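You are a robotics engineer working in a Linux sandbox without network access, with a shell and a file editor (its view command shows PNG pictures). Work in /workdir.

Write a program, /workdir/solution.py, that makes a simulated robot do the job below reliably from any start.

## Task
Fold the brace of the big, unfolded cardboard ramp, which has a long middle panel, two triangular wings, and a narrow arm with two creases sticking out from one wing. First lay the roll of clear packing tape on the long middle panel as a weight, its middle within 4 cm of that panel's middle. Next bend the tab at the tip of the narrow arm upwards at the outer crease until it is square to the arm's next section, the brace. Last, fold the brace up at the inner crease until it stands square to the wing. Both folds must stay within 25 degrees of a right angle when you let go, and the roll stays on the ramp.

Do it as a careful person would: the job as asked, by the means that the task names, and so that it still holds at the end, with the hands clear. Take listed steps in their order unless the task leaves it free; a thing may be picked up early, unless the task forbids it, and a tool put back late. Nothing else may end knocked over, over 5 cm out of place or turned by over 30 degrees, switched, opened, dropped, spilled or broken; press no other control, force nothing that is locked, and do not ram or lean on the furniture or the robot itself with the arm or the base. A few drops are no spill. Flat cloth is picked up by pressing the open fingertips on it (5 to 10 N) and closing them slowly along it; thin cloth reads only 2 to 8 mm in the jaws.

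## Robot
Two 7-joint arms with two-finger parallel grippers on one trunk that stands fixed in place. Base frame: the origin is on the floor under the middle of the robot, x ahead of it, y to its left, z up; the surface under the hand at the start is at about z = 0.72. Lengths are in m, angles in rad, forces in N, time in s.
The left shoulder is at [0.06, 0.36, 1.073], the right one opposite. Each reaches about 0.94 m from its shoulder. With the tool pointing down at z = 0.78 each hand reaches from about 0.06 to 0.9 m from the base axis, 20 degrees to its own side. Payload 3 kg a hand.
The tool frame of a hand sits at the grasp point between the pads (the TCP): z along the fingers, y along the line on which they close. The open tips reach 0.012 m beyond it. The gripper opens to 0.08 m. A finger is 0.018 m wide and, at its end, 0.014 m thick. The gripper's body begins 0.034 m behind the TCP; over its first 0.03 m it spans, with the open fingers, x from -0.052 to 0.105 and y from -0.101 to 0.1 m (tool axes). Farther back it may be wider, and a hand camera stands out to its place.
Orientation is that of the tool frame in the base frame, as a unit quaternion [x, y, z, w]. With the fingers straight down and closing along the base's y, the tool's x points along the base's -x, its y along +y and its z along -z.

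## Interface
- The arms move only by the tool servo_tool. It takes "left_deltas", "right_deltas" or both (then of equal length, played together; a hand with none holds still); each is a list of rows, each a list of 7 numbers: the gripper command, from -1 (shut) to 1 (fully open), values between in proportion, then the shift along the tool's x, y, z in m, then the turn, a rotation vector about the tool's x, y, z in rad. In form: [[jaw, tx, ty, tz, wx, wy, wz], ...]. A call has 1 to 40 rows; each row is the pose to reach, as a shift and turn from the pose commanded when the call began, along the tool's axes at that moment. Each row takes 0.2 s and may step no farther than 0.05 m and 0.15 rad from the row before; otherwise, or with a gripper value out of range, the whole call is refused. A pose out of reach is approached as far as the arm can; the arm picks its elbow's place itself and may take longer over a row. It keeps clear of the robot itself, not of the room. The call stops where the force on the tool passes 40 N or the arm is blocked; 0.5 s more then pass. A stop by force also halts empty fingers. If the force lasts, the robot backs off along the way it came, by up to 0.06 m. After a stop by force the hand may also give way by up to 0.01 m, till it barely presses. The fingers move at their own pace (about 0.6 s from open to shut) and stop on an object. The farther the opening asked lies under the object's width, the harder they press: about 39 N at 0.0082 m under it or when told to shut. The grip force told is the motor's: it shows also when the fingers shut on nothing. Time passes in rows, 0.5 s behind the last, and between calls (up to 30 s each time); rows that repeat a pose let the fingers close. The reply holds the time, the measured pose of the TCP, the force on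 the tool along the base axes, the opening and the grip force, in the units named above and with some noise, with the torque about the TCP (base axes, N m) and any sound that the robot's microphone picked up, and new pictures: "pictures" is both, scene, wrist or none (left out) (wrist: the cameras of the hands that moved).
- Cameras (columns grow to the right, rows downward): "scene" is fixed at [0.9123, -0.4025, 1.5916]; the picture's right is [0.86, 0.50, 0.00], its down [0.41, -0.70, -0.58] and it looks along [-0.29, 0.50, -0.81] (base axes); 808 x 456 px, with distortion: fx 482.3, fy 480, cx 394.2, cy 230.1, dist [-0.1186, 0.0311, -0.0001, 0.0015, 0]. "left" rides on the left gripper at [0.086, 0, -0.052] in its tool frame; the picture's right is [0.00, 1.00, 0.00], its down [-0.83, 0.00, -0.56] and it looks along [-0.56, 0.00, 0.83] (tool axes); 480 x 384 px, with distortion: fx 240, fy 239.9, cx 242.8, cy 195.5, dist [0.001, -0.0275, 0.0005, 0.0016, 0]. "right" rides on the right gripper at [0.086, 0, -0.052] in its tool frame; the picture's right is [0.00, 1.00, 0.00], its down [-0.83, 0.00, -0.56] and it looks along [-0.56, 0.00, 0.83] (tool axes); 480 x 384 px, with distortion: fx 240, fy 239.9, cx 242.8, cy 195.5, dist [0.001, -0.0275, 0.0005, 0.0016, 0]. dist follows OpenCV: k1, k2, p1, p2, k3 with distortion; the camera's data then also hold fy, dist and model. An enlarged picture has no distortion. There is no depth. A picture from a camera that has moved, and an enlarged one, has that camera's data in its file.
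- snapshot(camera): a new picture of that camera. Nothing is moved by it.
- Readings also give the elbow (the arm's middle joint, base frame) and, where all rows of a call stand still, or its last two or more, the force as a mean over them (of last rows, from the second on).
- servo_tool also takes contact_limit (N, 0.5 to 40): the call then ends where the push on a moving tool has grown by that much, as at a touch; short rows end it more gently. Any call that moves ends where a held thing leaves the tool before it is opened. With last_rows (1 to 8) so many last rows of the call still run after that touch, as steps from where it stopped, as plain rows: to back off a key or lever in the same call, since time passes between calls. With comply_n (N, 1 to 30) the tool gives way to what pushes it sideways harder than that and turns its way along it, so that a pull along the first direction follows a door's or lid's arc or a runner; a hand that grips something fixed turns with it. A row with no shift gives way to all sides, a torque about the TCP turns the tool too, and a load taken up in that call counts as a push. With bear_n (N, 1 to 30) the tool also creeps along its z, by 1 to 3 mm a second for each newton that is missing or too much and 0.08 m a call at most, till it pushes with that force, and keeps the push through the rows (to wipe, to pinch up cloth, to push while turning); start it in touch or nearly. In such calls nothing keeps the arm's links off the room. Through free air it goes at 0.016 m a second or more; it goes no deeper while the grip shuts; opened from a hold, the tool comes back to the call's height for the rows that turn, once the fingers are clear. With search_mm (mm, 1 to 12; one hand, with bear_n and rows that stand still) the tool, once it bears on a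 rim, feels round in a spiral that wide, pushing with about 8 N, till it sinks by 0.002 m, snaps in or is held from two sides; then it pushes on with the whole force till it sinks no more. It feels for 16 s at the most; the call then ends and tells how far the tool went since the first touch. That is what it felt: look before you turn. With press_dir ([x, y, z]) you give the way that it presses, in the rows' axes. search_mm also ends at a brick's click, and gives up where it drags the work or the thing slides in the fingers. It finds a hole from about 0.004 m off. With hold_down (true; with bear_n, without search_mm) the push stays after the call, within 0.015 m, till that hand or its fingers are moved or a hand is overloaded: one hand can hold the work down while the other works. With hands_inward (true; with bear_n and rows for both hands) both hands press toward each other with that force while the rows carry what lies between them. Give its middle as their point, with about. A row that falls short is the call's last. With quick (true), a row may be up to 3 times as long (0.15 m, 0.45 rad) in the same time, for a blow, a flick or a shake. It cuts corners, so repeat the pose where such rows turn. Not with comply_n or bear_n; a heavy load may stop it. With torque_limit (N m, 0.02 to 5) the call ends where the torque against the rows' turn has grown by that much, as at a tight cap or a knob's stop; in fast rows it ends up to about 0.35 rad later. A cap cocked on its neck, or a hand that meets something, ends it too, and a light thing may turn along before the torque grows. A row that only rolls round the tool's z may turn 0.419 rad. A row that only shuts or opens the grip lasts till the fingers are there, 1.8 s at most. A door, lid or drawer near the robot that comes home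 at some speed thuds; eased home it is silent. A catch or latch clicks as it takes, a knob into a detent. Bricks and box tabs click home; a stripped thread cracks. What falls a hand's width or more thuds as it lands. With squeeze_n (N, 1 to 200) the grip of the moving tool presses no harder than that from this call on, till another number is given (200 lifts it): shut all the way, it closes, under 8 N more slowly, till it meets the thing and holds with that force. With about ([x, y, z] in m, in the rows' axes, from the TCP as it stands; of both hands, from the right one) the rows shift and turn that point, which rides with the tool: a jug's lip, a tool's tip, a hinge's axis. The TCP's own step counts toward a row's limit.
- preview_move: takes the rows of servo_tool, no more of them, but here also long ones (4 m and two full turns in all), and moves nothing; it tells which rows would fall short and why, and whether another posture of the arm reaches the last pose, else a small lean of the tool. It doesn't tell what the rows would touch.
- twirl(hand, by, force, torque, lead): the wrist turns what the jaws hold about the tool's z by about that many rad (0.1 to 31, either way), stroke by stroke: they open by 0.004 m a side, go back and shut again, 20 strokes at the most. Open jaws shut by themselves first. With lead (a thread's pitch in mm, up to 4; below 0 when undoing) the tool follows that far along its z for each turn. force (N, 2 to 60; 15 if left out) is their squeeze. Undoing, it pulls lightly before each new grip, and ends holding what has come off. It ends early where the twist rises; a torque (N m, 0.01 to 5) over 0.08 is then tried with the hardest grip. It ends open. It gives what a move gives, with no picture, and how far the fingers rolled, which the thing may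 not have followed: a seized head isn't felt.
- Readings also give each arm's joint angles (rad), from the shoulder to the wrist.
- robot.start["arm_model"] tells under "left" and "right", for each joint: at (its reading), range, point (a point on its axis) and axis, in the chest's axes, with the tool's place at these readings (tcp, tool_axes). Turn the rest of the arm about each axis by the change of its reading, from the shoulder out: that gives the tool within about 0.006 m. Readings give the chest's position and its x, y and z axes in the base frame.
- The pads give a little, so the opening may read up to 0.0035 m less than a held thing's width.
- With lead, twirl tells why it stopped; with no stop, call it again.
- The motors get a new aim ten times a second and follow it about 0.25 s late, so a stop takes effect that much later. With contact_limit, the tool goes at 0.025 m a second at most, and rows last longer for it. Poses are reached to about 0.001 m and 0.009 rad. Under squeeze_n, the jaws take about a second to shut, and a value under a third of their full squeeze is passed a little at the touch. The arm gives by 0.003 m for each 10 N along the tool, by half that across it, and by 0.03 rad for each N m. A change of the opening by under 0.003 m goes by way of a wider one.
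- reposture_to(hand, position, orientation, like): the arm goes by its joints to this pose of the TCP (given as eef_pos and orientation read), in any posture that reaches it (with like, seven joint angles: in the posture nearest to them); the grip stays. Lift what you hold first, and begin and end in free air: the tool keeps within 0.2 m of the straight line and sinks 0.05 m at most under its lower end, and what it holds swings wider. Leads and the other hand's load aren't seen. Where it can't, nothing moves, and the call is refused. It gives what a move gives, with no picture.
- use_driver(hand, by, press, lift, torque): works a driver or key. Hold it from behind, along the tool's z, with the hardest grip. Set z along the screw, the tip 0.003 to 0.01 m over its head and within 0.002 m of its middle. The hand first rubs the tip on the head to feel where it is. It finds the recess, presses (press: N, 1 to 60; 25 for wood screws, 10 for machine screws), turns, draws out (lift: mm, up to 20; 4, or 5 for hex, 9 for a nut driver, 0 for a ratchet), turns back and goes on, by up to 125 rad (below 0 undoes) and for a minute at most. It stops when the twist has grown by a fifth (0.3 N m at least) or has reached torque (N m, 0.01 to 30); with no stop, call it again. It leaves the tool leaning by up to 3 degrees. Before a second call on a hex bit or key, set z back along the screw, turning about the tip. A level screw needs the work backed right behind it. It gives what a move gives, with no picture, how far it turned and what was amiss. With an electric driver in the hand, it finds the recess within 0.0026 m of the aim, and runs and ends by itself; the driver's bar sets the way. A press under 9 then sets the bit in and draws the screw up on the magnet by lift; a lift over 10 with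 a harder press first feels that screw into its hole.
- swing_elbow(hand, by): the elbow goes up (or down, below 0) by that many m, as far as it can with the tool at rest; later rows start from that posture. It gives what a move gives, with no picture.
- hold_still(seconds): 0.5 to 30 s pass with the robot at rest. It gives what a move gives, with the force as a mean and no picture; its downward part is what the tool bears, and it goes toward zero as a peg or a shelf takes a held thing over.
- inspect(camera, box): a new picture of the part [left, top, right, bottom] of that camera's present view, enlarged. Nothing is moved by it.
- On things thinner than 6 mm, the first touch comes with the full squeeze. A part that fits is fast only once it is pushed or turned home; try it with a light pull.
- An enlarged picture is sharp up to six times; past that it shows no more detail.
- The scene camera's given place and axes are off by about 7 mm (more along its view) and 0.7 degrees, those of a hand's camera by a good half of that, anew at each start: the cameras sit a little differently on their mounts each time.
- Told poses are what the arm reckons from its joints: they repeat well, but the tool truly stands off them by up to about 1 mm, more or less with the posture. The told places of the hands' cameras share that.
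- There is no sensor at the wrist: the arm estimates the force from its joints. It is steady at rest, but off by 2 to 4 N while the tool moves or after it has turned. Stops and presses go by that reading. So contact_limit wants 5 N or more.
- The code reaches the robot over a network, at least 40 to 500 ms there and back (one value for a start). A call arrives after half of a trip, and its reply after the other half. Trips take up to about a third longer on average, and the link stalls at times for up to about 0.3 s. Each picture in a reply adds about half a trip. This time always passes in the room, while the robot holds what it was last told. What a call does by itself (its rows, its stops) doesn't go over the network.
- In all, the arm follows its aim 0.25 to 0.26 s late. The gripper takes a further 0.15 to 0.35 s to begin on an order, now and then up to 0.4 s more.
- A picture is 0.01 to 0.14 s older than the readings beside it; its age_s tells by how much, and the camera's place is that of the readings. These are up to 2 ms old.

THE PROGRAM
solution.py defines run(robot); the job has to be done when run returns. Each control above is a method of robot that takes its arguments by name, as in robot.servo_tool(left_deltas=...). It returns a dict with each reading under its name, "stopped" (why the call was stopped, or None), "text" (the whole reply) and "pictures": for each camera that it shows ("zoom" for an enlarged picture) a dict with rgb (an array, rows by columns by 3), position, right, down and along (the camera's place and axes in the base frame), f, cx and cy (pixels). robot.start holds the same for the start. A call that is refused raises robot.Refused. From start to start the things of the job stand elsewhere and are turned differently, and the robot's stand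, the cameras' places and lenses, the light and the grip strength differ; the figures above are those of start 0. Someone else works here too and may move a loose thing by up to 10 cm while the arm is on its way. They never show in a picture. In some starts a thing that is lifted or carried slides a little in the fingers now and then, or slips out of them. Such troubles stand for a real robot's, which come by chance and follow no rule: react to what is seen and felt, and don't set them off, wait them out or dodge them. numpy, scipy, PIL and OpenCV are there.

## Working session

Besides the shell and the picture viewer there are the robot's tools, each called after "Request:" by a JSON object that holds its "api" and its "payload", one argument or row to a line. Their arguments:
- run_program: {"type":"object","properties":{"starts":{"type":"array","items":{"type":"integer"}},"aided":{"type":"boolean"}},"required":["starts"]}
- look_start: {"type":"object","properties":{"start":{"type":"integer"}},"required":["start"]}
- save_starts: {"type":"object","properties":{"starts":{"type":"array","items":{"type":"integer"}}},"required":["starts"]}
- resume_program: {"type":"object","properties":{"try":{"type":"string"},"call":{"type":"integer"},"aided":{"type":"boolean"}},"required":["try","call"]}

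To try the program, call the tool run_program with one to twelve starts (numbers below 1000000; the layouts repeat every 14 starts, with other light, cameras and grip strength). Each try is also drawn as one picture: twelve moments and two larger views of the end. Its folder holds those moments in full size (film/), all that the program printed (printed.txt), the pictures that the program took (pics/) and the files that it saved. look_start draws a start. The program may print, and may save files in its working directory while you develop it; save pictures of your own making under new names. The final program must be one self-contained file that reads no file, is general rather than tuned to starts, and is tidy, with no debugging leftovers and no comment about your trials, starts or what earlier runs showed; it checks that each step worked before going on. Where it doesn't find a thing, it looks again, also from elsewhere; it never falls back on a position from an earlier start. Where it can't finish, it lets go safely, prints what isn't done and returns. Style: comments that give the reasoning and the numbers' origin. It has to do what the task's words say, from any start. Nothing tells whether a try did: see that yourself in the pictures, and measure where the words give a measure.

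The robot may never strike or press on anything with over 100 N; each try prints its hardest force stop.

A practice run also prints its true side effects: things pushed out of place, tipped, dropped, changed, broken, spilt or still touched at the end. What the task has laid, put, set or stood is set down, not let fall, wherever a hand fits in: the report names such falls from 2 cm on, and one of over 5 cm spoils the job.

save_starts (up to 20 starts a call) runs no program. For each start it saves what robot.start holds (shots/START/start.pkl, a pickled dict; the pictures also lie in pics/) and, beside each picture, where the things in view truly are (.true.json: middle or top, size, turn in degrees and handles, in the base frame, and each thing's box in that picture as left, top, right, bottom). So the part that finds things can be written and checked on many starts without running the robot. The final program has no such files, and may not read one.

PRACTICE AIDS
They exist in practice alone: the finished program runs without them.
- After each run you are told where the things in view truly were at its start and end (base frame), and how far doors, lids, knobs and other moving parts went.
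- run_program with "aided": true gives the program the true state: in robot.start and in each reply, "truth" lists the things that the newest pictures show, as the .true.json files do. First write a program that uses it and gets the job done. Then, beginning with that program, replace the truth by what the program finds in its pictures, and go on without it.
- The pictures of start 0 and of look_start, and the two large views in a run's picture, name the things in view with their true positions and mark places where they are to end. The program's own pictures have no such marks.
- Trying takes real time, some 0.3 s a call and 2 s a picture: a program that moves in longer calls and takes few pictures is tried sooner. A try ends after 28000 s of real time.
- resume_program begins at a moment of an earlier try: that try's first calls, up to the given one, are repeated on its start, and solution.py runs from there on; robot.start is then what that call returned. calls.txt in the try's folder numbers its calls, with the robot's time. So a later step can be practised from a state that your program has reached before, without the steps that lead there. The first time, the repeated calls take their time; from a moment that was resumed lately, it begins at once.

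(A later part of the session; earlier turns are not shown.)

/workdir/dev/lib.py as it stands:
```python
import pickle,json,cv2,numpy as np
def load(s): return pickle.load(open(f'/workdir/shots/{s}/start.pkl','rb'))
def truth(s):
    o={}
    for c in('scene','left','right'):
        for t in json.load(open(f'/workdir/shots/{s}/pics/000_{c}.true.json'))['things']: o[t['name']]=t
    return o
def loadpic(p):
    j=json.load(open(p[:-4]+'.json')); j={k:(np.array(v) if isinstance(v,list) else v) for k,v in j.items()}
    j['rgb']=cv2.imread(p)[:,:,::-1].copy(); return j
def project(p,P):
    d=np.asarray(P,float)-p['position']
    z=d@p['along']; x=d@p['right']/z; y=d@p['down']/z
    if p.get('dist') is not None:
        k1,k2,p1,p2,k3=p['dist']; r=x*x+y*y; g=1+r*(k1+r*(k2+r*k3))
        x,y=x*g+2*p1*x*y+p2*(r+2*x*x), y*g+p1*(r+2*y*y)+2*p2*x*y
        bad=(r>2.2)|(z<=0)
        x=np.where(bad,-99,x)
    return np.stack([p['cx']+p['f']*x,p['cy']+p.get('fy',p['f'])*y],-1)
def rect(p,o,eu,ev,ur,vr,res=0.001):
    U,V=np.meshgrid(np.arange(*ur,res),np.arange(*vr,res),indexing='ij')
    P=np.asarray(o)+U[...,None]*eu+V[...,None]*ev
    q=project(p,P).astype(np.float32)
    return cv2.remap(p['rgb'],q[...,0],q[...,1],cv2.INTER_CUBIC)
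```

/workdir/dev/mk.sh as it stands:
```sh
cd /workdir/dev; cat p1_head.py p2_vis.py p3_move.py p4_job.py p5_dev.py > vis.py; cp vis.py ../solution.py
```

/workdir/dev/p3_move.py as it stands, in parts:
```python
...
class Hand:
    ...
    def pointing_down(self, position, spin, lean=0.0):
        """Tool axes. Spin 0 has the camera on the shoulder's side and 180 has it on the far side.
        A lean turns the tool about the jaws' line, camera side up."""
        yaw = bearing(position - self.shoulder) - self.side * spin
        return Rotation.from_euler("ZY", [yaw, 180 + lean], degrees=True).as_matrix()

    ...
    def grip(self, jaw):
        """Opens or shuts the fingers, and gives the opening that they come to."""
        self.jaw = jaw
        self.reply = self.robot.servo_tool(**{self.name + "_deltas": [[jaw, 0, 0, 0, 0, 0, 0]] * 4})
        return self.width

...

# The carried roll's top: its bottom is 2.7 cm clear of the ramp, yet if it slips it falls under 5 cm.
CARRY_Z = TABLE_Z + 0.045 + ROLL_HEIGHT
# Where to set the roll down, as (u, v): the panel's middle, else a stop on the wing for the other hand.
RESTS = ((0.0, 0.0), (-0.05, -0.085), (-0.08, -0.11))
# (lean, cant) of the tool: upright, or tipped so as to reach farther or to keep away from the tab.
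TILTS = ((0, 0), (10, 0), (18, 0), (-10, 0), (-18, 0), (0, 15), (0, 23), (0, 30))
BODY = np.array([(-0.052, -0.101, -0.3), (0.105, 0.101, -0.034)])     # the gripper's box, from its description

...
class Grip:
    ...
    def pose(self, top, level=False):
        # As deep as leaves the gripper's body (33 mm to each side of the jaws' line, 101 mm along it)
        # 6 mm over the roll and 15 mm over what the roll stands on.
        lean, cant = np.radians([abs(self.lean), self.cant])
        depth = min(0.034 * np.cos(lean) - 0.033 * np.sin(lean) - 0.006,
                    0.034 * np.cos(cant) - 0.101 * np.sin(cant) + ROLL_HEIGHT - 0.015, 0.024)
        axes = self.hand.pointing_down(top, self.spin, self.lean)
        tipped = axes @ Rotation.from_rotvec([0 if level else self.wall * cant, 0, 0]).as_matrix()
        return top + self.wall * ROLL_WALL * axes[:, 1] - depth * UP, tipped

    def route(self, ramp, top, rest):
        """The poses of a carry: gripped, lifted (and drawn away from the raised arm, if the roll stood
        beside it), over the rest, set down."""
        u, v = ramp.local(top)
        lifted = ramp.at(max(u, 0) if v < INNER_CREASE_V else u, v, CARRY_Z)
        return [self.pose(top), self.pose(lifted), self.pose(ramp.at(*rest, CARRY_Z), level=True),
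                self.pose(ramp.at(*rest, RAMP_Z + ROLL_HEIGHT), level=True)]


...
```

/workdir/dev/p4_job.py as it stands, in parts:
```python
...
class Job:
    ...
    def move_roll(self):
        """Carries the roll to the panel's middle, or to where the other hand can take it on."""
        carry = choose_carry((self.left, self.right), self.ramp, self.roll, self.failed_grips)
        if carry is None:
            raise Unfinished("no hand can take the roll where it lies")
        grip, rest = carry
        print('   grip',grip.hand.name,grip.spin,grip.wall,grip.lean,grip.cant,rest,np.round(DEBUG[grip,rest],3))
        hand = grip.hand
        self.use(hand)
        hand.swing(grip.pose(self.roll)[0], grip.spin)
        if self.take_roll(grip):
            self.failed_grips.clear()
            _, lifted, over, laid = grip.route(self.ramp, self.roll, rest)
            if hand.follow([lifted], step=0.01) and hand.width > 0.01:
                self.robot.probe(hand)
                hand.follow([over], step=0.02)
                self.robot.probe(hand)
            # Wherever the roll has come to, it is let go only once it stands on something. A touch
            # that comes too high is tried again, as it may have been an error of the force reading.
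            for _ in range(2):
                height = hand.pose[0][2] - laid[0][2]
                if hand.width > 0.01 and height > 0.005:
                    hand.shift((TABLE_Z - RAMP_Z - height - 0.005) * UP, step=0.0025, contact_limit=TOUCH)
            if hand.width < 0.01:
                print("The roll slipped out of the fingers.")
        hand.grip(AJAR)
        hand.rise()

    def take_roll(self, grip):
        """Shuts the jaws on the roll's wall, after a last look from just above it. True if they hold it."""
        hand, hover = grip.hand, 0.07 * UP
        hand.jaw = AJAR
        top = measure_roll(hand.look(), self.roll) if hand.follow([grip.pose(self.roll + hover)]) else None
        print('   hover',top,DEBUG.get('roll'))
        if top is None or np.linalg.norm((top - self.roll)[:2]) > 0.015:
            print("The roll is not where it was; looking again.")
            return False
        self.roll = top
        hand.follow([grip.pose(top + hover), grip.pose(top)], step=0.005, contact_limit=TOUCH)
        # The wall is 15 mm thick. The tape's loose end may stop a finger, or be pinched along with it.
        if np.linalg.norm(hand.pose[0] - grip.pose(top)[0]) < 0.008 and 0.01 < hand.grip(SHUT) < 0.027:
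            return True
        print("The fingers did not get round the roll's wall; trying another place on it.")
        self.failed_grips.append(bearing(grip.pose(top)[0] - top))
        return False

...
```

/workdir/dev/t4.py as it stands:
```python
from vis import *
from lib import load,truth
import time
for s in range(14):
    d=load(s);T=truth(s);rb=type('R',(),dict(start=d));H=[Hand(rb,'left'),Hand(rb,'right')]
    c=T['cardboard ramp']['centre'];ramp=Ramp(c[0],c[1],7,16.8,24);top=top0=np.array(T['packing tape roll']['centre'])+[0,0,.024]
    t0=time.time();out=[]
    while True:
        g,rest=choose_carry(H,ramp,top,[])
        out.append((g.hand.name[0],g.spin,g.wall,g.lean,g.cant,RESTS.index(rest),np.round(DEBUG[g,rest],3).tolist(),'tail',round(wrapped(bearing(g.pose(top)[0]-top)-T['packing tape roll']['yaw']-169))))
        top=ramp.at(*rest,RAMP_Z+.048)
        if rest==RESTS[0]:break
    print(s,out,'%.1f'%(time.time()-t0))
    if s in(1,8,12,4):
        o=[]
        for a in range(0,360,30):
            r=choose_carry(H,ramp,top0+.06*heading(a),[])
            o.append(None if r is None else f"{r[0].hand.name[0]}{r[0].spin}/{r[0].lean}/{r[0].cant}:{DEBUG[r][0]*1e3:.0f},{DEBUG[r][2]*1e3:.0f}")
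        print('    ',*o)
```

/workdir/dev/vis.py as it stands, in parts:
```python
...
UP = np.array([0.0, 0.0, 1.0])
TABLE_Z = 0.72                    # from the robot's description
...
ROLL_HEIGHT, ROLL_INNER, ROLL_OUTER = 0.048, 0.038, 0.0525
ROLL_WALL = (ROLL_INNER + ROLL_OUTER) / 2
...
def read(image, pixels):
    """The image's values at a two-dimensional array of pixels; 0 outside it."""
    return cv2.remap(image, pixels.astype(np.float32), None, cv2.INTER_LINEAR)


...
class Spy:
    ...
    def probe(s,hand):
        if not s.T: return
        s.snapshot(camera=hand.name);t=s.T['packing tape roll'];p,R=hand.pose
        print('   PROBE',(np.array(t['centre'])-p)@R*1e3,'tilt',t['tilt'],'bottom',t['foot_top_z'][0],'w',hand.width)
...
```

View /workdir/dev/o.png

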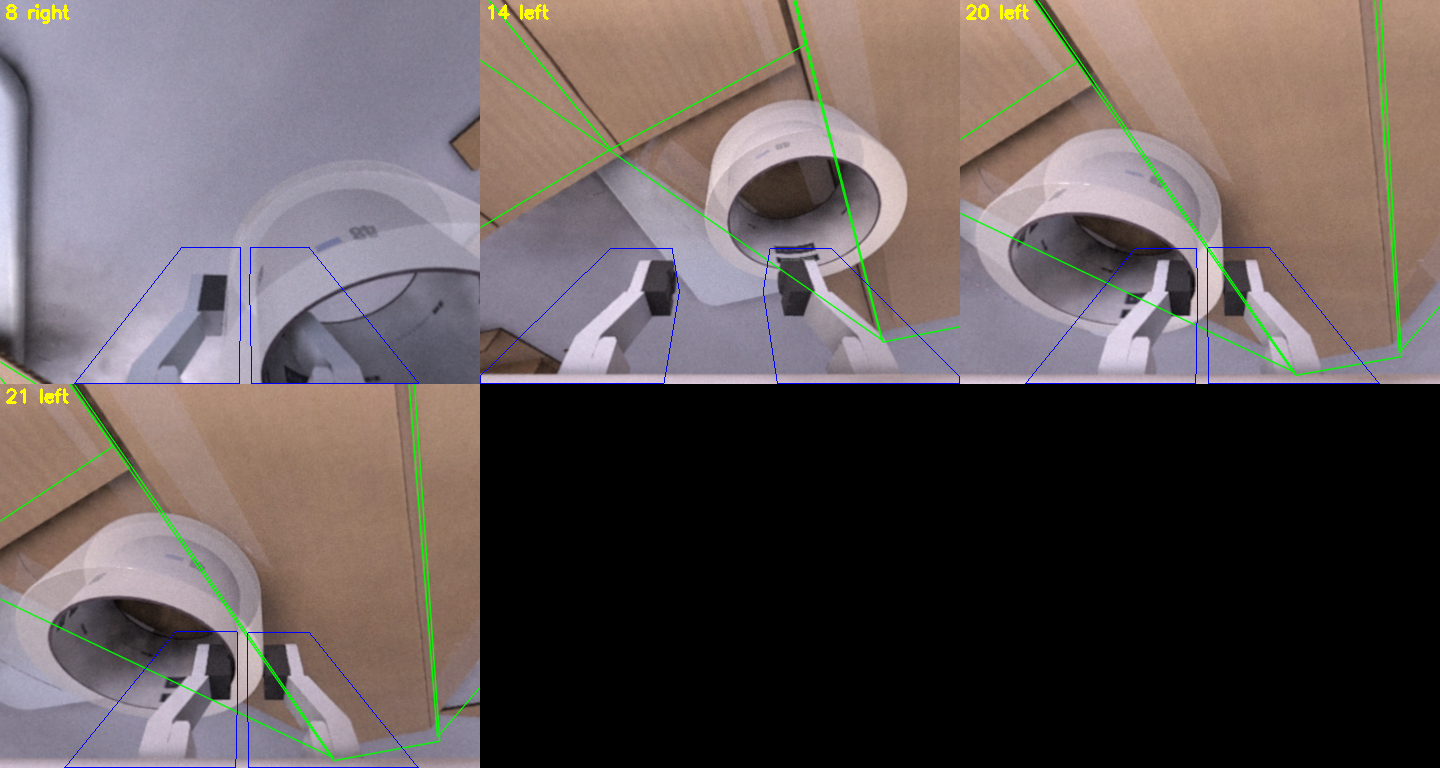

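```bash
cd /workdir/dev; python3 - <<'E'
import pickle
log=pickle.load(open('../runs/009_start12/log.pkl','rb'))
for i in (0,10,14,15,19,20,21,22,26,27,31,32,33):
    T=log[i][1]
    print(i,{k:v for k,v in T['packing tape roll'].items() if k in('centre','yaw','tilt')},{k:v for k,v in T['loose tape end'].items() if k not in('box','name')})
E
cat ../runs/009_start12/calls.txt | sed -n 36,60p | cut -c1-260
```

```text
0 {'centre': [0.845, -0.174, 0.744], 'yaw': 76.0, 'tilt': 0} {'centre': [0.791, -0.22, 0.744], 'handles': [[0.767, -0.217, 0.755]], 'moves': 'turns', 'axis': [0.0, 0.0, 1.0], 'pivot': [0.822, -0.222, 0.744], 'now': 0.0, 'shut_open': [-12.0, 100.0]}
10 {'centre': [0.718, 0.124, 0.761], 'yaw': 101.0, 'tilt': 2} {'centre': [0.689, 0.06, 0.759], 'handles': [[0.666, 0.052, 0.77]], 'moves': 'turns', 'axis': [0.01, -0.03, 1.0], 'pivot': [0.718, 0.071, 0.759], 'now': -1.5, 'shut_open': [-12.0, 100.0]}
14 {'centre': [0.718, 0.124, 0.761], 'yaw': 101.0, 'tilt': 2} {'centre': [0.689, 0.06, 0.759], 'handles': [[0.666, 0.052, 0.77]], 'moves': 'turns', 'axis': [0.01, -0.03, 1.0], 'pivot': [0.718, 0.071, 0.759], 'now': -1.5, 'shut_open': [-12.0, 100.0]}
15 {'centre': [0.717, 0.124, 0.761], 'yaw': 101.0, 'tilt': 2} {'centre': [0.688, 0.06, 0.759], 'handles': [[0.665, 0.053, 0.77]], 'moves': 'turns', 'axis': [0.0, -0.03, 1.0], 'pivot': [0.717, 0.071, 0.759], 'now': -1.6, 'shut_open': [-12.0, 100.0]}
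19 {'centre': [0.717, 0.124, 0.761], 'yaw': 101.0, 'tilt': 2} {'centre': [0.688, 0.06, 0.759], 'handles': [[0.665, 0.053, 0.77]], 'moves': 'turns', 'axis': [0.0, -0.03, 1.0], 'pivot': [0.717, 0.071, 0.759], 'now': -1.6, 'shut_open': [-12.0, 100.0]}
20 {'centre': [0.72, 0.125, 0.761], 'yaw': 108.0, 'tilt': 2} {'centre': [0.696, 0.062, 0.759], 'handles': [[0.673, 0.056, 0.77]], 'moves': 'turns', 'axis': [0.01, -0.03, 1.0], 'pivot': [0.726, 0.072, 0.759], 'now': -11.0, 'shut_open': [-12.0, 100.0]}
21 {'centre': [0.757, 0.211, 0.761], 'yaw': 115.0, 'tilt': 2} {'centre': [0.741, 0.147, 0.759], 'handles': [[0.719, 0.138, 0.77]], 'moves': 'turns', 'axis': [0.02, -0.04, 1.0], 'pivot': [0.77, 0.16, 0.759], 'now': -11.0, 'shut_open': [-12.0, 100.0]}
22 {'centre': [0.756, 0.212, 0.761], 'yaw': 115.0, 'tilt': 2} {'centre': [0.741, 0.148, 0.758], 'handles': [[0.719, 0.139, 0.769]], 'moves': 'turns', 'axis': [0.01, -0.04, 1.0], 'pivot': [0.769, 0.161, 0.758], 'now': -11.0, 'shut_open': [-12.0, 100.0]}
26 {'centre': [0.756, 0.212, 0.761], 'yaw': 115.0, 'tilt': 2} {'centre': [0.741, 0.148, 0.758], 'handles': [[0.719, 0.139, 0.769]], 'moves': 'turns', 'axis': [0.01, -0.04, 1.0], 'pivot': [0.769, 0.161, 0.758], 'now': -11.0, 'shut_open': [-12.0, 100.0]}
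27 {'centre': [0.757, 0.214, 0.761], 'yaw': 114.0, 'tilt': 2} {'centre': [0.741, 0.148, 0.758], 'handles': [[0.72, 0.138, 0.769]], 'moves': 'turns', 'axis': [0.01, -0.04, 1.0], 'pivot': [0.769, 0.162, 0.759], 'now': -7.5, 'shut_open': [-12.0, 100.0]}
31 {'centre': [0.757, 0.214, 0.761], 'yaw': 114.0, 'tilt': 2} {'centre': [0.741, 0.148, 0.758], 'handles': [[0.72, 0.138, 0.769]], 'moves': 'turns', 'axis': [0.01, -0.04, 1.0], 'pivot': [0.769, 0.162, 0.759], 'now': -7.5, 'shut_open': [-12.0, 100.0]}
32 {'centre': [0.758, 0.215, 0.761], 'yaw': 119.0, 'tilt': 2} {'centre': [0.747, 0.149, 0.759], 'handles': [[0.725, 0.139, 0.77]], 'moves': 'turns', 'axis': [0.01, -0.03, 1.0], 'pivot': [0.775, 0.164, 0.759], 'now': -11.2, 'shut_open': [-12.0, 100.0]}
33 {'centre': [0.783, 0.302, 0.764], 'yaw': 126.0, 'tilt': 2} {'centre': [0.78, 0.235, 0.762], 'handles': [[0.76, 0.223, 0.773]], 'moves': 'turns', 'axis': [0.02, -0.02, 1.0], 'pivot': [0.805, 0.254, 0.762], 'now': -11.2, 'shut_open': [-12.0, 100.0]}
36 83.5 s servo_tool
37 83.6 s snapshot
38 86.9 s servo_tool
39 88.2 s servo_tool
40 90.4 s servo_tool
41 92.2 s reposture_to
42 93.9 s servo_tool
43 94.0 s snapshot
44 99.0 s reposture_to
45 99.0 s snapshot
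46 99.4 s snapshot
47 104.8 s reposture_to
48 104.8 s snapshot
49 106.7 s reposture_to
50 108.7 s servo_tool
51 108.8 s snapshot
52 112.4 s servo_tool
53 114.2 s servo_tool
54 115.3 s servo_tool
55 115.4 s snapshot
56 117.0 s servo_tool
57 117.1 s snapshot
58 118.3 s servo_tool
59 119.5 s servo_tool
60 121.2 s servo_tool
```

```bash
cd /workdir/dev; python3 - <<'E'
s=open('p3_move.py').read()
old=s[s.index("# The carried roll's top: its bottom"):s.index("# Where to set the roll down")]
new='''GRIP_DEPTH = 0.012                # TCP under the roll's top: the pads lie on its wall, the tips 24 mm down it
# The carried roll's top. Its bottom is then 28 mm over the ramp, so a roll that slides leaves the
# fingers before it can touch the ramp and drag it along; yet it falls less than 5 cm to the table.
CARRY_Z = TABLE_Z + 0.046 + ROLL_HEIGHT
'''
s=s.replace(old,new)
old=s[s.index("        # As deep as leaves the gripper's body"):s.index("    def route(")]
new='''        axes = self.hand.pointing_down(top, self.spin, self.lean)
        cant = Rotation.from_euler("x", 0 if level else self.wall * self.cant, degrees=True)
        return top + self.wall * ROLL_WALL * axes[:, 1] - GRIP_DEPTH * UP, axes @ cant.as_matrix()

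'''
s=s.replace(old,new)
s=s.replace('''# (lean, cant) of the tool: upright, or tipped so as to reach farther or to keep away from the tab.
''','''# (lean, cant) of the tool: upright, or tipped so as to reach farther or to keep away from the tab.
# At the largest, the gripper's body is still 10 mm over the roll and 15 mm over what that stands on.
''')
open('p3_move.py','w').write(s)
s=open('p4_job.py').read()
s=s.replace("hand, hover = grip.hand, 0.07 * UP","hand, hover = grip.hand, 0.06 * UP")
s=s.replace('''            _, lifted, over, laid = grip.route(self.ramp, self.roll, rest)
''','''            _, lifted, over, laid = grip.route(self.ramp, self.roll, rest)
            self.robot.probe(hand)
''')
open('p4_job.py','w').write(s)
E
cd /workdir; sh dev/mk.sh; cd dev; python3 t4.py
```

```text
0 [('r', 180, -1, 10, 0, 1, [0.063, 0.018, 0.063], 'tail', 37), ('l', 0, -1, 0, 0, 0, [0.053, 0.088, 0.0], 'tail', 177)] 1.2
1 [('l', 140, -1, 0, 0, 0, [0.048, 0.079, 0.057], 'tail', 26)] 1.3
     l-40/0/0:53,61 l-40/0/0:50,60 l50/0/0:81,54 l50/0/0:53,57 l130/0/0:29,70 l150/0/30:32,27 l-10/0/30:21,41 l140/-10/0:3,61 l140/-10/0:24,58 l140/0/0:43,58 l130/0/0:59,61 l-40/0/0:40,61
2 [('r', 0, 1, 0, 0, 1, [0.032, 0.026, 0.064], 'tail', 125), ('l', 0, -1, 0, 0, 0, [0.053, 0.137, 0.0], 'tail', -95)] 1.3
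3 [('r', 0, 1, -10, 0, 1, [0.039, 0.04, 0.056], 'tail', -31), ('l', 0, -1, 0, 0, 0, [0.053, 0.136, 0.0], 'tail', 110)] 1.2
4 [('r', 0, 1, -18, 0, 1, [0.033, 0.021, 0.059], 'tail', 22), ('l', 0, -1, 0, 0, 0, [0.053, 0.076, 0.0], 'tail', 164)] 1.1
     r-80/0/23:31,55 r-80/0/23:36,54 r-80/0/15:39,52 r190/18/0:67,61 r190/10/0:68,67 r190/0/0:59,68 r190/0/0:49,69 r190/0/0:49,67 r190/0/0:65,64 r190/10/0:75,60 r20/-18/0:30,74 r-80/0/15:25,54
5 [('l', 130, -1, 10, 0, 0, [0.063, 0.029, 0.058], 'tail', -51)] 1.2
6 [('r', -80, -1, 0, 0, 1, [0.034, 0.02, 0.062], 'tail', 85), ('l', 0, -1, 0, 0, 0, [0.053, 0.136, 0.0], 'tail', 127)] 1.2
7 [('r', 180, -1, 0, 0, 1, [0.072, 0.055, 0.06], 'tail', -9), ('l', 0, -1, 0, 0, 0, [0.052, 0.124, 0.0], 'tail', 131)] 1.4
8 [('r', 20, 1, -18, 0, 1, [0.031, 0.012, 0.073], 'tail', -54), ('l', 0, -1, 0, 0, 0, [0.053, 0.077, 0.0], 'tail', 71)] 1.1
     r-80/0/30:28,55 r-80/0/30:31,55 r-80/0/23:33,55 r-80/0/15:29,52 r190/18/0:67,61 r180/10/0:71,58 r180/10/0:70,57 r180/10/0:67,62 r190/10/0:73,58 r190/18/0:67,58 r-80/0/15:13,56 r-80/0/30:19,55
9 [('r', -90, 1, 0, 0, 1, [0.055, 0.02, 0.057], 'tail', 128), ('l', 0, -1, 0, 0, 0, [0.053, 0.184, 0.0], 'tail', 0)] 1.5
10 [('r', 0, 1, -10, 0, 0, [0.043, 0.04, 0.056], 'tail', -165)] 1.1
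11 [('r', 0, 1, -10, 0, 1, [0.041, 0.032, 0.058], 'tail', -64), ('l', 0, -1, 0, 0, 0, [0.053, 0.137, 0.0], 'tail', 78)] 1.3
12 [('r', 180, -1, 10, 0, 1, [0.07, 0.018, 0.056], 'tail', -142), ('l', 0, -1, 0, 0, 0, [0.053, 0.088, 0.0], 'tail', 5)] 1.2
     r-80/0/15:11,55 r-80/0/15:15,59 r190/18/0:69,62 r180/18/0:64,58 r180/10/0:58,63 r170/0/0:41,56 r180/0/0:30,64 r180/0/0:36,62 r180/0/0:37,58 r190/10/0:50,63 r190/18/0:63,60 r190/18/0:69,58
13 [('r', 180, -1, 10, 0, 0, [0.064, 0.04, 0.056], 'tail', 178)] 1.1
```

Request:
{"api": "run_program", "payload": {
  "starts": [12,7,2,3,5,6],
  "aided": true
}}

```text
start 12: the program ran to its end; ended at 219 s after 107 calls; force stops 0; side effects: none; picture: runs/010_start12/film.png
truly, at the start (base frame, m): packing tape roll middle [0.845, -0.174, 0.744], turned 76.0 degrees; cardboard ramp middle [0.755, 0.212, 0.736], turned -83.0 degrees; brace tab middle [0.633, -0.108, 0.8], turned to 24.0 degrees (shut 0.0, open 90.0); ramp brace middle [0.622, -0.022, 0.75], turned to 16.8 degrees (shut 0.0, open 90.0); tape machine cover middle [0.513, -0.405, 0.799], turned to -0.0 degrees (shut 0.0, open 105.0); pencil middle [0.58, -0.265, 0.724], turned 7.0 degrees; tape machine middle [0.558, -0.405, 0.76], turned -90.0 degrees; tape machine lever middle [0.568, -0.495, 0.833], turned to -0.0 degrees (shut 0.0, open 65.0); cardboard strip middle [0.725, -0.285, 0.722], turned 3.0 degrees; golf ball middle [0.749, -0.342, 0.745], turned -90.0 degrees; loose tape end middle [0.791, -0.22, 0.744], turned to 0.0 degrees (shut -12.0, open 100.0); golf ball middle [0.762, -0.388, 0.745], turned -90.0 degrees; tub lid middle [0.755, -0.365, 0.729], turned -90.0 degrees; cutting board middle [0.63, 0.152, 0.726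], turned -87.0 degrees; braced ramp side middle [0.686, 0.112, 0.734], turned to 0.0 degrees (shut 0.0, open 90.0); steel ruler middle [0.606, 0.358, 0.721], turned -179.0 degrees
truly, at the end (base frame, m): packing tape roll middle [0.757, 0.214, 0.762], turned 112.0 degrees; cardboard ramp middle [0.754, 0.214, 0.736], turned -83.0 degrees; brace tab middle [0.611, 0.071, 0.841], turned to 88.8 degrees (shut 0.0, open 90.0); ramp brace middle [0.616, 0.02, 0.786], turned to 84.7 degrees (shut 0.0, open 90.0); tape machine lever middle [0.568, -0.495, 0.833], turned to -0.0 degrees (shut 0.0, open 65.0); tape machine cover middle [0.513, -0.405, 0.799], turned to -0.0 degrees (shut 0.0, open 105.0); glue gun switch middle [0.562, -0.628, 0.83], slid to 0.0 (shut 0.0, open 0.007); tape machine middle [0.558, -0.405, 0.76], turned -90.0 degrees; glue stick in the gun middle [0.533, -0.677, 0.825], slid to 0.0 (shut 0.0, open 0.055); hot glue gun middle [0.578, -0.6, 0.774], turned 60.0 degrees; glue gun trigger middle [0.572, -0.61, 0.763], turned to -0.0 degrees (shut 0.0, open 20.0); steel ruler middle [0.606, 0.358, 0.721], turned -179.0 degrees; pencil middle [0.58, -0.265, 0.724], turned 7.0 degrees; plain ramp side middle [0.704, 0.291, 0.733], turned to 0.0 degrees (shut 0.0, open 90.0); golf ball middle [0.749, -0.342, 0.745], turned -90.0 degrees; golf ball middle [0.762, -0.388, 0.745], turned -90.0 degrees
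truly, parts that move: brace tab turns from 0 (shut) to 90 (open) degrees: 24 at the start, 22.4 to 92.7 on the way, 88.8 at the end; ramp brace turns from 0 (shut) to 90 (open) degrees: 16.8 at the start, 15.3 to 85.2 on the way, 84.7 at the end; tape machine cover turns from 0 (shut) to 105 (open) degrees: -0 at the start, -0 to -0 on the way, -0 at the end; tape machine lever turns from 0 (shut) to 65 (open) degrees: -0 at the start, -0 to -0 on the way, -0 at the end; loose tape end turns from -12 (shut) to 100 (open) degrees: 0 at the start, -3.2 to 3.1 on the way, 0.6 at the end; braced ramp side turns from 0 (shut) to 90 (open) degrees: 0 at the start, 0 to 0.3 on the way, 0 at the end; glue stick in the gun slides from 0 (shut) to 55 (open) mm: 0 at the start, 0 to 0 on the way, 0 at the end; glue gun trigger turns from 0 (shut) to 20 (open) degrees: -0 at the start, -0 to -0 on the way, -0 at the end
Roll 39.8 cm from the panel's middle, tab at 23, brace at 17 degrees.
Roll 9.2 cm from the panel's middle, tab at 23, brace at 17 degrees.
The fingers did not get round the roll's wall; trying another place on it.
Roll 9.4 cm from the panel's middle, tab at 23, brace at 17 degrees.
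Roll 0.4 cm from the panel's middle, tab at 23, brace at 17 degrees.
Roll 1.1 cm from the panel's middle, tab at 91, brace at 17 degrees.
Roll 0.5 cm from the panel's middle, tab at 86, brace at 84 degrees.
Done.

start 7: the program ran to its end; ended at 249 s after 120 calls; force stops 0; side effects: none; picture: runs/010_start7/film.png
truly, at the start (base frame, m): packing tape roll middle [0.766, -0.173, 0.744], turned -55.0 degrees; cardboard ramp middle [0.705, 0.162, 0.736], turned -83.0 degrees; brace tab middle [0.583, -0.158, 0.8], turned to 24.0 degrees (shut 0.0, open 90.0); ramp brace middle [0.572, -0.072, 0.75], turned to 16.8 degrees (shut 0.0, open 90.0); tape machine cover middle [0.463, -0.455, 0.799], turned to -0.0 degrees (shut 0.0, open 105.0); cutting board middle [0.58, 0.101, 0.726], turned -88.0 degrees; plain ramp side middle [0.654, 0.239, 0.733], turned to -0.0 degrees (shut 0.0, open 90.0); pencil middle [0.53, -0.315, 0.724], turned 7.0 degrees; braced ramp side middle [0.636, 0.061, 0.734], turned to 0.0 degrees (shut 0.0, open 90.0); steel ruler middle [0.556, 0.308, 0.721], turned -180.0 degrees; tape machine lever middle [0.518, -0.545, 0.833], turned to -0.0 degrees (shut 0.0, open 65.0); tape machine middle [0.508, -0.455, 0.76], turned -90.0 degrees; cardboard strip middle [0.675, -0.335, 0.722], turned 3.0 degrees; golf ball middle [0.699, -0.392, 0.745], turned -90.0 degrees; golf ball middle [0.712, -0.438, 0.745], turned -90.0 degrees; tub lid middle [0.705, -0.415, 0.729], turned -90.0 degrees
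truly, at the end (base frame, m): packing tape roll middle [0.711, 0.16, 0.762], turned -30.0 degrees; cardboard ramp middle [0.708, 0.163, 0.736], turned -84.0 degrees; brace tab middle [0.563, 0.021, 0.84], turned to 89.6 degrees (shut 0.0, open 90.0); ramp brace middle [0.568, -0.029, 0.786], turned to 84.1 degrees (shut 0.0, open 90.0); tape machine cover middle [0.463, -0.455, 0.799], turned to -0.0 degrees (shut 0.0, open 105.0); tape machine lever middle [0.518, -0.545, 0.833], turned to -0.0 degrees (shut 0.0, open 65.0); tape machine middle [0.508, -0.455, 0.76], turned -90.0 degrees; glue gun switch middle [0.511, -0.678, 0.83], slid to 0.0 (shut 0.0, open 0.007); pencil middle [0.53, -0.315, 0.724], turned 7.0 degrees; hot glue gun middle [0.528, -0.65, 0.774], turned 60.0 degrees; steel ruler middle [0.556, 0.308, 0.721], turned -180.0 degrees; glue gun trigger middle [0.522, -0.66, 0.763], turned to -0.0 degrees (shut 0.0, open 20.0); glue stick in the gun middle [0.483, -0.727, 0.825], slid to 0.0 (shut 0.0, open 0.055); golf ball middle [0.699, -0.392, 0.745], turned -90.0 degrees; golf ball middle [0.712, -0.438, 0.745], turned -90.0 degrees; cardboard strip middle [0.675, -0.335, 0.722], turned 3.0 degrees
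truly, parts that move: brace tab turns from 0 (shut) to 90 (open) degrees: 24 at the start, 22.9 to 92 on the way, 89.6 at the end; ramp brace turns from 0 (shut) to 90 (open) degrees: 16.8 at the start, 14.1 to 84.1 on the way, 84.1 at the end; tape machine cover turns from 0 (shut) to 105 (open) degrees: -0 at the start, -0 to -0 on the way, -0 at the end; plain ramp side turns from 0 (shut) to 90 (open) degrees: -0 at the start, -0 to -0 on the way, 0 at the end; braced ramp side turns from 0 (shut) to 90 (open) degrees: 0 at the start, 0 to 0.2 on the way, 0 at the end; tape machine lever turns from 0 (shut) to 65 (open) degrees: -0 at the start, -0 to -0 on the way, -0 at the end; glue gun switch slides from 0 (shut) to 7 (open) mm: 0 at the start, 0 to 0 on the way, 0 at the end; glue gun trigger turns from 0 (shut) to 20 (open) degrees: -0 at the start, -0 to -0 on the way, -0 at the end
Roll 34.0 cm from the panel's middle, tab at 24, brace at 17 degrees.
The roll is not where it was; looking again.
Roll 32.2 cm from the panel's middle, tab at 24, brace at 17 degrees.
The fingers did not get round the roll's wall; trying another place on it.
Roll 32.2 cm from the panel's middle, tab at 24, brace at 17 degrees.
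Roll 13.5 cm from the panel's middle, tab at 24, brace at 15 degrees.
Roll 0.5 cm from the panel's middle, tab at 23, brace at 15 degrees.
Roll 0.2 cm from the panel's middle, tab at 90, brace at 16 degrees.
Roll 0.5 cm from the panel's middle, tab at 87, brace at 84 degrees.
Done.

start 2: the program ran to its end; ended at 196 s after 93 calls; force stops 0; side effects: none; picture: runs/010_start2/film.png
truly, at the start (base frame, m): packing tape roll middle [0.785, -0.129, 0.744], turned 174.0 degrees; cardboard ramp middle [0.705, 0.212, 0.736], turned -83.0 degrees; brace tab middle [0.583, -0.108, 0.8], turned to 24.0 degrees (shut 0.0, open 90.0); ramp brace middle [0.572, -0.022, 0.75], turned to 16.8 degrees (shut 0.0, open 90.0); tape machine cover middle [0.463, -0.405, 0.799], turned to -0.0 degrees (shut 0.0, open 105.0); tape machine lever middle [0.518, -0.495, 0.833], turned to -0.0 degrees (shut 0.0, open 65.0); tape machine middle [0.508, -0.405, 0.76], turned -90.0 degrees; pencil middle [0.53, -0.265, 0.724], turned 7.0 degrees; cutting board middle [0.58, 0.151, 0.726], turned -88.0 degrees; braced ramp side middle [0.636, 0.111, 0.734], turned to 0.0 degrees (shut 0.0, open 90.0); plain ramp side middle [0.654, 0.289, 0.733], turned to -0.0 degrees (shut 0.0, open 90.0); golf ball middle [0.699, -0.342, 0.745], turned -90.0 degrees; cardboard strip middle [0.675, -0.285, 0.722], turned 3.0 degrees; steel ruler middle [0.556, 0.358, 0.721], turned -180.0 degrees; golf ball middle [0.712, -0.388, 0.745], turned -90.0 degrees; tub lid middle [0.705, -0.365, 0.729], turned -90.0 degrees
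truly, at the end (base frame, m): packing tape roll middle [0.703, 0.212, 0.762], turned -154.0 degrees; cardboard ramp middle [0.704, 0.212, 0.736], turned -83.0 degrees; brace tab middle [0.561, 0.068, 0.84], turned to 89.5 degrees (shut 0.0, open 90.0); ramp brace middle [0.567, 0.018, 0.786], turned to 84.6 degrees (shut 0.0, open 90.0); tape machine lever middle [0.518, -0.495, 0.833], turned to -0.0 degrees (shut 0.0, open 65.0); tape machine cover middle [0.463, -0.405, 0.799], turned to -0.0 degrees (shut 0.0, open 105.0); glue gun switch middle [0.511, -0.628, 0.83], slid to 0.0 (shut 0.0, open 0.007); tape machine middle [0.508, -0.405, 0.76], turned -90.0 degrees; hot glue gun middle [0.528, -0.6, 0.774], turned 60.0 degrees; glue stick in the gun middle [0.483, -0.677, 0.825], slid to 0.0 (shut 0.0, open 0.055); glue gun trigger middle [0.522, -0.61, 0.763], turned to -0.0 degrees (shut 0.0, open 20.0); steel ruler middle [0.556, 0.358, 0.721], turned -180.0 degrees; pencil middle [0.53, -0.265, 0.724], turned 7.0 degrees; plain ramp side middle [0.654, 0.289, 0.733], turned to 0.0 degrees (shut 0.0, open 90.0); golf ball middle [0.699, -0.342, 0.745], turned -90.0 degrees; golf ball middle [0.712, -0.388, 0.745], turned -90.0 degrees
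truly, parts that move: brace tab turns from 0 (shut) to 90 (open) degrees: 24 at the start, 22.6 to 91.5 on the way, 89.5 at the end; ramp brace turns from 0 (shut) to 90 (open) degrees: 16.8 at the start, 15.6 to 84.6 on the way, 84.6 at the end; tape machine cover turns from 0 (shut) to 105 (open) degrees: -0 at the start, -0 to -0 on the way, -0 at the end; tape machine lever turns from 0 (shut) to 65 (open) degrees: -0 at the start, -0 to -0 on the way, -0 at the end; braced ramp side turns from 0 (shut) to 90 (open) degrees: 0 at the start, 0 to 0 on the way, 0 at the end; plain ramp side turns from 0 (shut) to 90 (open) degrees: -0 at the start, -0 to -0 on the way, 0 at the end; glue gun switch slides from 0 (shut) to 7 (open) mm: 0 at the start, 0 to 0 on the way, 0 at the end; glue stick in the gun slides from 0 (shut) to 55 (open) mm: 0 at the start, 0 to 0 on the way, 0 at the end
Roll 35.2 cm from the panel's middle, tab at 23, brace at 17 degrees.
Roll 9.8 cm from the panel's middle, tab at 23, brace at 17 degrees.
Roll 0.1 cm from the panel's middle, tab at 23, brace at 17 degrees.
Roll 0.4 cm from the panel's middle, tab at 90, brace at 17 degrees.
Roll 0.1 cm from the panel's middle, tab at 87, brace at 84 degrees.
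Done.

start 3: the program ran to its end; ended at 220 s after 107 calls; force stops 0; side effects: none; picture: runs/010_start3/film.png
truly, at the start (base frame, m): packing tape roll middle [0.81, -0.119, 0.744], turned -30.0 degrees; cardboard ramp middle [0.705, 0.212, 0.736], turned -83.0 degrees; brace tab middle [0.583, -0.108, 0.8], turned to 24.0 degrees (shut 0.0, open 90.0); ramp brace middle [0.572, -0.022, 0.75], turned to 16.8 degrees (shut 0.0, open 90.0); tape machine cover middle [0.463, -0.405, 0.799], turned to -0.0 degrees (shut 0.0, open 105.0); tape machine lever middle [0.518, -0.495, 0.833], turned to -0.0 degrees (shut 0.0, open 65.0); pencil middle [0.53, -0.265, 0.724], turned 7.0 degrees; golf ball middle [0.699, -0.342, 0.745], turned -90.0 degrees; tape machine middle [0.508, -0.405, 0.76], turned -90.0 degrees; cardboard strip middle [0.675, -0.285, 0.722], turned 3.0 degrees; part-used tape roll middle [0.461, -0.405, 0.764], turned -60.0 degrees; plain ramp side middle [0.654, 0.289, 0.733], turned to -0.0 degrees (shut 0.0, open 90.0); golf ball middle [0.712, -0.388, 0.745], turned -90.0 degrees; tub lid middle [0.705, -0.365, 0.729], turned -90.0 degrees; steel ruler middle [0.556, 0.358, 0.721], turned -180.0 degrees; cutting board middle [0.58, 0.151, 0.726], turned -88.0 degrees
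truly, at the end (base frame, m): packing tape roll middle [0.703, 0.216, 0.762], turned -3.0 degrees; cardboard ramp middle [0.703, 0.215, 0.736], turned -83.0 degrees; brace tab middle [0.56, 0.071, 0.84], turned to 90.3 degrees (shut 0.0, open 90.0); ramp brace middle [0.566, 0.021, 0.786], turned to 84.3 degrees (shut 0.0, open 90.0); tape machine lever middle [0.518, -0.495, 0.833], turned to -0.0 degrees (shut 0.0, open 65.0); tape machine cover middle [0.463, -0.405, 0.799], turned to -0.0 degrees (shut 0.0, open 105.0); part-used tape roll middle [0.461, -0.405, 0.764], turned -60.0 degrees; glue gun switch middle [0.511, -0.628, 0.83], slid to 0.0 (shut 0.0, open 0.007); tape machine middle [0.508, -0.405, 0.76], turned -90.0 degrees; hot glue gun middle [0.528, -0.6, 0.774], turned 60.0 degrees; glue stick in the gun middle [0.483, -0.677, 0.825], slid to 0.0 (shut 0.0, open 0.055); glue gun trigger middle [0.522, -0.61, 0.763], turned to -0.0 degrees (shut 0.0, open 20.0); steel ruler middle [0.556, 0.358, 0.721], turned -180.0 degrees; pencil middle [0.53, -0.265, 0.724], turned 7.0 degrees; loose tape end middle [0.646, 0.26, 0.762], turned to 0.0 degrees (shut -12.0, open 100.0); plain ramp side middle [0.653, 0.292, 0.733], turned to 0.0 degrees (shut 0.0, open 90.0)
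truly, parts that move: brace tab turns from 0 (shut) to 90 (open) degrees: 24 at the start, 23.6 to 91.2 on the way, 90.3 at the end; ramp brace turns from 0 (shut) to 90 (open) degrees: 16.8 at the start, 16.2 to 84.6 on the way, 84.3 at the end; tape machine cover turns from 0 (shut) to 105 (open) degrees: -0 at the start, -0 to -0 on the way, -0 at the end; tape machine lever turns from 0 (shut) to 65 (open) degrees: -0 at the start, -0 to -0 on the way, -0 at the end; plain ramp side turns from 0 (shut) to 90 (open) degrees: -0 at the start, -0 to -0 on the way, 0 at the end; glue gun switch slides from 0 (shut) to 7 (open) mm: 0 at the start, 0 to 0 on the way, 0 at the end; glue stick in the gun slides from 0 (shut) to 55 (open) mm: 0 at the start, 0 to 0 on the way, 0 at the end; glue gun trigger turns from 0 (shut) to 20 (open) degrees: -0 at the start, -0 to -0 on the way, -0 at the end
Roll 34.9 cm from the panel's middle, tab at 24, brace at 17 degrees.
The fingers did not get round the roll's wall; trying another place on it.
Roll 34.9 cm from the panel's middle, tab at 24, brace at 17 degrees.
Roll 9.7 cm from the panel's middle, tab at 24, brace at 17 degrees.
Roll 0.1 cm from the panel's middle, tab at 23, brace at 17 degrees.
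Roll 0.4 cm from the panel's middle, tab at 90, brace at 18 degrees.
Roll 0.2 cm from the panel's middle, tab at 88, brace at 84 degrees.
Done.

start 5: the program ran to its end; ended at 204 s after 92 calls; force stops 0; side effects: none; picture: runs/010_start5/film.png
truly, at the start (base frame, m): packing tape roll middle [0.709, -0.148, 0.744], turned -16.0 degrees; cardboard ramp middle [0.655, 0.162, 0.736], turned -83.0 degrees; brace tab middle [0.533, -0.158, 0.8], turned to 24.0 degrees (shut 0.0, open 90.0); ramp brace middle [0.522, -0.072, 0.75], turned to 16.8 degrees (shut 0.0, open 90.0); tape machine cover middle [0.413, -0.455, 0.799], turned to -0.0 degrees (shut 0.0, open 105.0); tape machine lever middle [0.468, -0.545, 0.833], turned to -0.0 degrees (shut 0.0, open 65.0); tape machine middle [0.458, -0.455, 0.76], turned -90.0 degrees; pencil middle [0.48, -0.315, 0.724], turned 7.0 degrees; golf ball middle [0.649, -0.392, 0.745], turned -90.0 degrees; plain ramp side middle [0.604, 0.239, 0.733], turned to -0.0 degrees (shut 0.0, open 90.0); cardboard strip middle [0.625, -0.335, 0.722], turned 3.0 degrees; cutting board middle [0.53, 0.102, 0.726], turned -87.0 degrees; golf ball middle [0.662, -0.438, 0.745], turned -90.0 degrees; braced ramp side middle [0.586, 0.062, 0.734], turned to 0.0 degrees (shut 0.0, open 90.0); steel ruler middle [0.506, 0.308, 0.721], turned -179.0 degrees; tub lid middle [0.655, -0.415, 0.729], turned -90.0 degrees
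truly, at the end (base frame, m): packing tape roll middle [0.658, 0.162, 0.762], turned 2.0 degrees; cardboard ramp middle [0.657, 0.161, 0.736], turned -84.0 degrees; brace tab middle [0.513, 0.019, 0.84], turned to 89.5 degrees (shut 0.0, open 90.0); ramp brace middle [0.518, -0.031, 0.786], turned to 84.3 degrees (shut 0.0, open 90.0); tape machine lever middle [0.468, -0.545, 0.833], turned to -0.0 degrees (shut 0.0, open 65.0); tape machine cover middle [0.413, -0.455, 0.799], turned to -0.0 degrees (shut 0.0, open 105.0); tape machine middle [0.458, -0.455, 0.76], turned -90.0 degrees; glue gun switch middle [0.462, -0.678, 0.83], slid to 0.0 (shut 0.0, open 0.007); pencil middle [0.48, -0.315, 0.724], turned 7.0 degrees; hot glue gun middle [0.478, -0.65, 0.774], turned 60.0 degrees; steel ruler middle [0.506, 0.308, 0.721], turned -179.0 degrees; glue gun trigger middle [0.472, -0.66, 0.763], turned to -0.0 degrees (shut 0.0, open 20.0); glue stick in the gun middle [0.433, -0.727, 0.825], slid to 0.0 (shut 0.0, open 0.055); golf ball middle [0.649, -0.392, 0.745], turned -90.0 degrees; golf ball middle [0.662, -0.438, 0.745], turned -90.0 degrees; tub lid middle [0.655, -0.415, 0.729], turned -90.0 degrees
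truly, parts that move: brace tab turns from 0 (shut) to 90 (open) degrees: 24 at the start, 23.9 to 92.3 on the way, 89.5 at the end; ramp brace turns from 0 (shut) to 90 (open) degrees: 16.8 at the start, 15.3 to 84.3 on the way, 84.3 at the end; tape machine cover turns from 0 (shut) to 105 (open) degrees: -0 at the start, -0 to -0 on the way, -0 at the end; tape machine lever turns from 0 (shut) to 65 (open) degrees: -0 at the start, -0 to -0 on the way, -0 at the end; plain ramp side turns from 0 (shut) to 90 (open) degrees: -0 at the start, -0 to -0 on the way, 0 at the end; braced ramp side turns from 0 (shut) to 90 (open) degrees: 0 at the start, 0 to 0.1 on the way, 0 at the end; glue stick in the gun slides from 0 (shut) to 55 (open) mm: 0 at the start, 0 to 0 on the way, 0 at the end; glue gun trigger turns from 0 (shut) to 20 (open) degrees: -0 at the start, -0 to -0 on the way, -0 at the end
Roll 31.3 cm from the panel's middle, tab at 24, brace at 17 degrees.
The roll slipped out of the fingers.
Roll 26.5 cm from the panel's middle, tab at 23, brace at 17 degrees.
Roll 0.3 cm from the panel's middle, tab at 23, brace at 17 degrees.
Roll 0.5 cm from the panel's middle, tab at 90, brace at 17 degrees.
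Roll 0.3 cm from the panel's middle, tab at 87, brace at 84 degrees.
Done.

start 6: the program ran to its end; ended at 239 s after 120 calls; force stops 0; side effects: none; picture: runs/010_start6/film.png
truly, at the start (base frame, m): packing tape roll middle [0.846, -0.117, 0.744], turned -47.0 degrees; cardboard ramp middle [0.705, 0.212, 0.736], turned -83.0 degrees; brace tab middle [0.583, -0.108, 0.8], turned to 24.0 degrees (shut 0.0, open 90.0); ramp brace middle [0.572, -0.022, 0.75], turned to 16.8 degrees (shut 0.0, open 90.0); tape machine cover middle [0.463, -0.405, 0.799], turned to -0.0 degrees (shut 0.0, open 105.0); tape machine lever middle [0.518, -0.495, 0.833], turned to -0.0 degrees (shut 0.0, open 65.0); part-used tape roll middle [0.461, -0.405, 0.764], turned -60.0 degrees; pencil middle [0.53, -0.265, 0.724], turned 7.0 degrees; tape machine middle [0.508, -0.405, 0.76], turned -90.0 degrees; golf ball middle [0.699, -0.342, 0.745], turned -90.0 degrees; cardboard strip middle [0.675, -0.285, 0.722], turned 3.0 degrees; golf ball middle [0.712, -0.388, 0.745], turned -90.0 degrees; cutting board middle [0.58, 0.151, 0.726], turned -88.0 degrees; tub lid middle [0.705, -0.365, 0.729], turned -90.0 degrees; braced ramp side middle [0.636, 0.111, 0.734], turned to 0.0 degrees (shut 0.0, open 90.0); plain ramp side middle [0.654, 0.289, 0.733], turned to -0.0 degrees (shut 0.0, open 90.0)
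truly, at the end (base frame, m): packing tape roll middle [0.706, 0.212, 0.762], turned -17.0 degrees; cardboard ramp middle [0.705, 0.211, 0.736], turned -84.0 degrees; brace tab middle [0.561, 0.07, 0.84], turned to 89.3 degrees (shut 0.0, open 90.0); ramp brace middle [0.566, 0.019, 0.786], turned to 85.0 degrees (shut 0.0, open 90.0); tape machine lever middle [0.518, -0.495, 0.833], turned to -0.0 degrees (shut 0.0, open 65.0); tape machine cover middle [0.463, -0.405, 0.799], turned to -0.0 degrees (shut 0.0, open 105.0); part-used tape roll middle [0.461, -0.405, 0.764], turned -60.0 degrees; glue gun switch middle [0.511, -0.628, 0.83], slid to 0.0 (shut 0.0, open 0.007); tape machine middle [0.508, -0.405, 0.76], turned -90.0 degrees; hot glue gun middle [0.528, -0.6, 0.774], turned 60.0 degrees; glue stick in the gun middle [0.483, -0.677, 0.825], slid to 0.0 (shut 0.0, open 0.055); glue gun trigger middle [0.522, -0.61, 0.763], turned to -0.0 degrees (shut 0.0, open 20.0); steel ruler middle [0.556, 0.358, 0.721], turned -180.0 degrees; pencil middle [0.53, -0.265, 0.724], turned 7.0 degrees; loose tape end middle [0.661, 0.268, 0.762], turned to 1.4 degrees (shut -12.0, open 100.0); plain ramp side middle [0.656, 0.289, 0.733], turned to 0.0 degrees (shut 0.0, open 90.0)
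truly, parts that move: brace tab turns from 0 (shut) to 90 (open) degrees: 24 at the start, 22.6 to 91.8 on the way, 89.3 at the end; ramp brace turns from 0 (shut) to 90 (open) degrees: 16.8 at the start, 15.4 to 85 on the way, 85 at the end; tape machine cover turns from 0 (shut) to 105 (open) degrees: -0 at the start, -0 to -0 on the way, -0 at the end; tape machine lever turns from 0 (shut) to 65 (open) degrees: -0 at the start, -0 to -0 on the way, -0 at the end; braced ramp side turns from 0 (shut) to 90 (open) degrees: 0 at the start, 0 to 0 on the way, 0 at the end; plain ramp side turns from 0 (shut) to 90 (open) degrees: -0 at the start, -0 to -0 on the way, 0 at the end; glue gun switch slides from 0 (shut) to 7 (open) mm: 0 at the start, 0 to 0 on the way, 0 at the end; glue stick in the gun slides from 0 (shut) to 55 (open) mm: 0 at the start, 0 to 0 on the way, 0 at the end
Roll 35.9 cm from the panel's middle, tab at 24, brace at 17 degrees.
The roll is not where it was; looking again.
Roll 37.1 cm from the panel's middle, tab at 24, brace at 17 degrees.
The fingers did not get round the roll's wall; trying another place on it.
Roll 36.9 cm from the panel's middle, tab at 24, brace at 17 degrees.
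Roll 13.1 cm from the panel's middle, tab at 24, brace at 17 degrees.
Roll 0.1 cm from the panel's middle, tab at 23, brace at 17 degrees.
Roll 0.5 cm from the panel's middle, tab at 90, brace at 17 degrees.
Roll 0.1 cm from the panel's middle, tab at 87, brace at 85 degrees.
Done.
```

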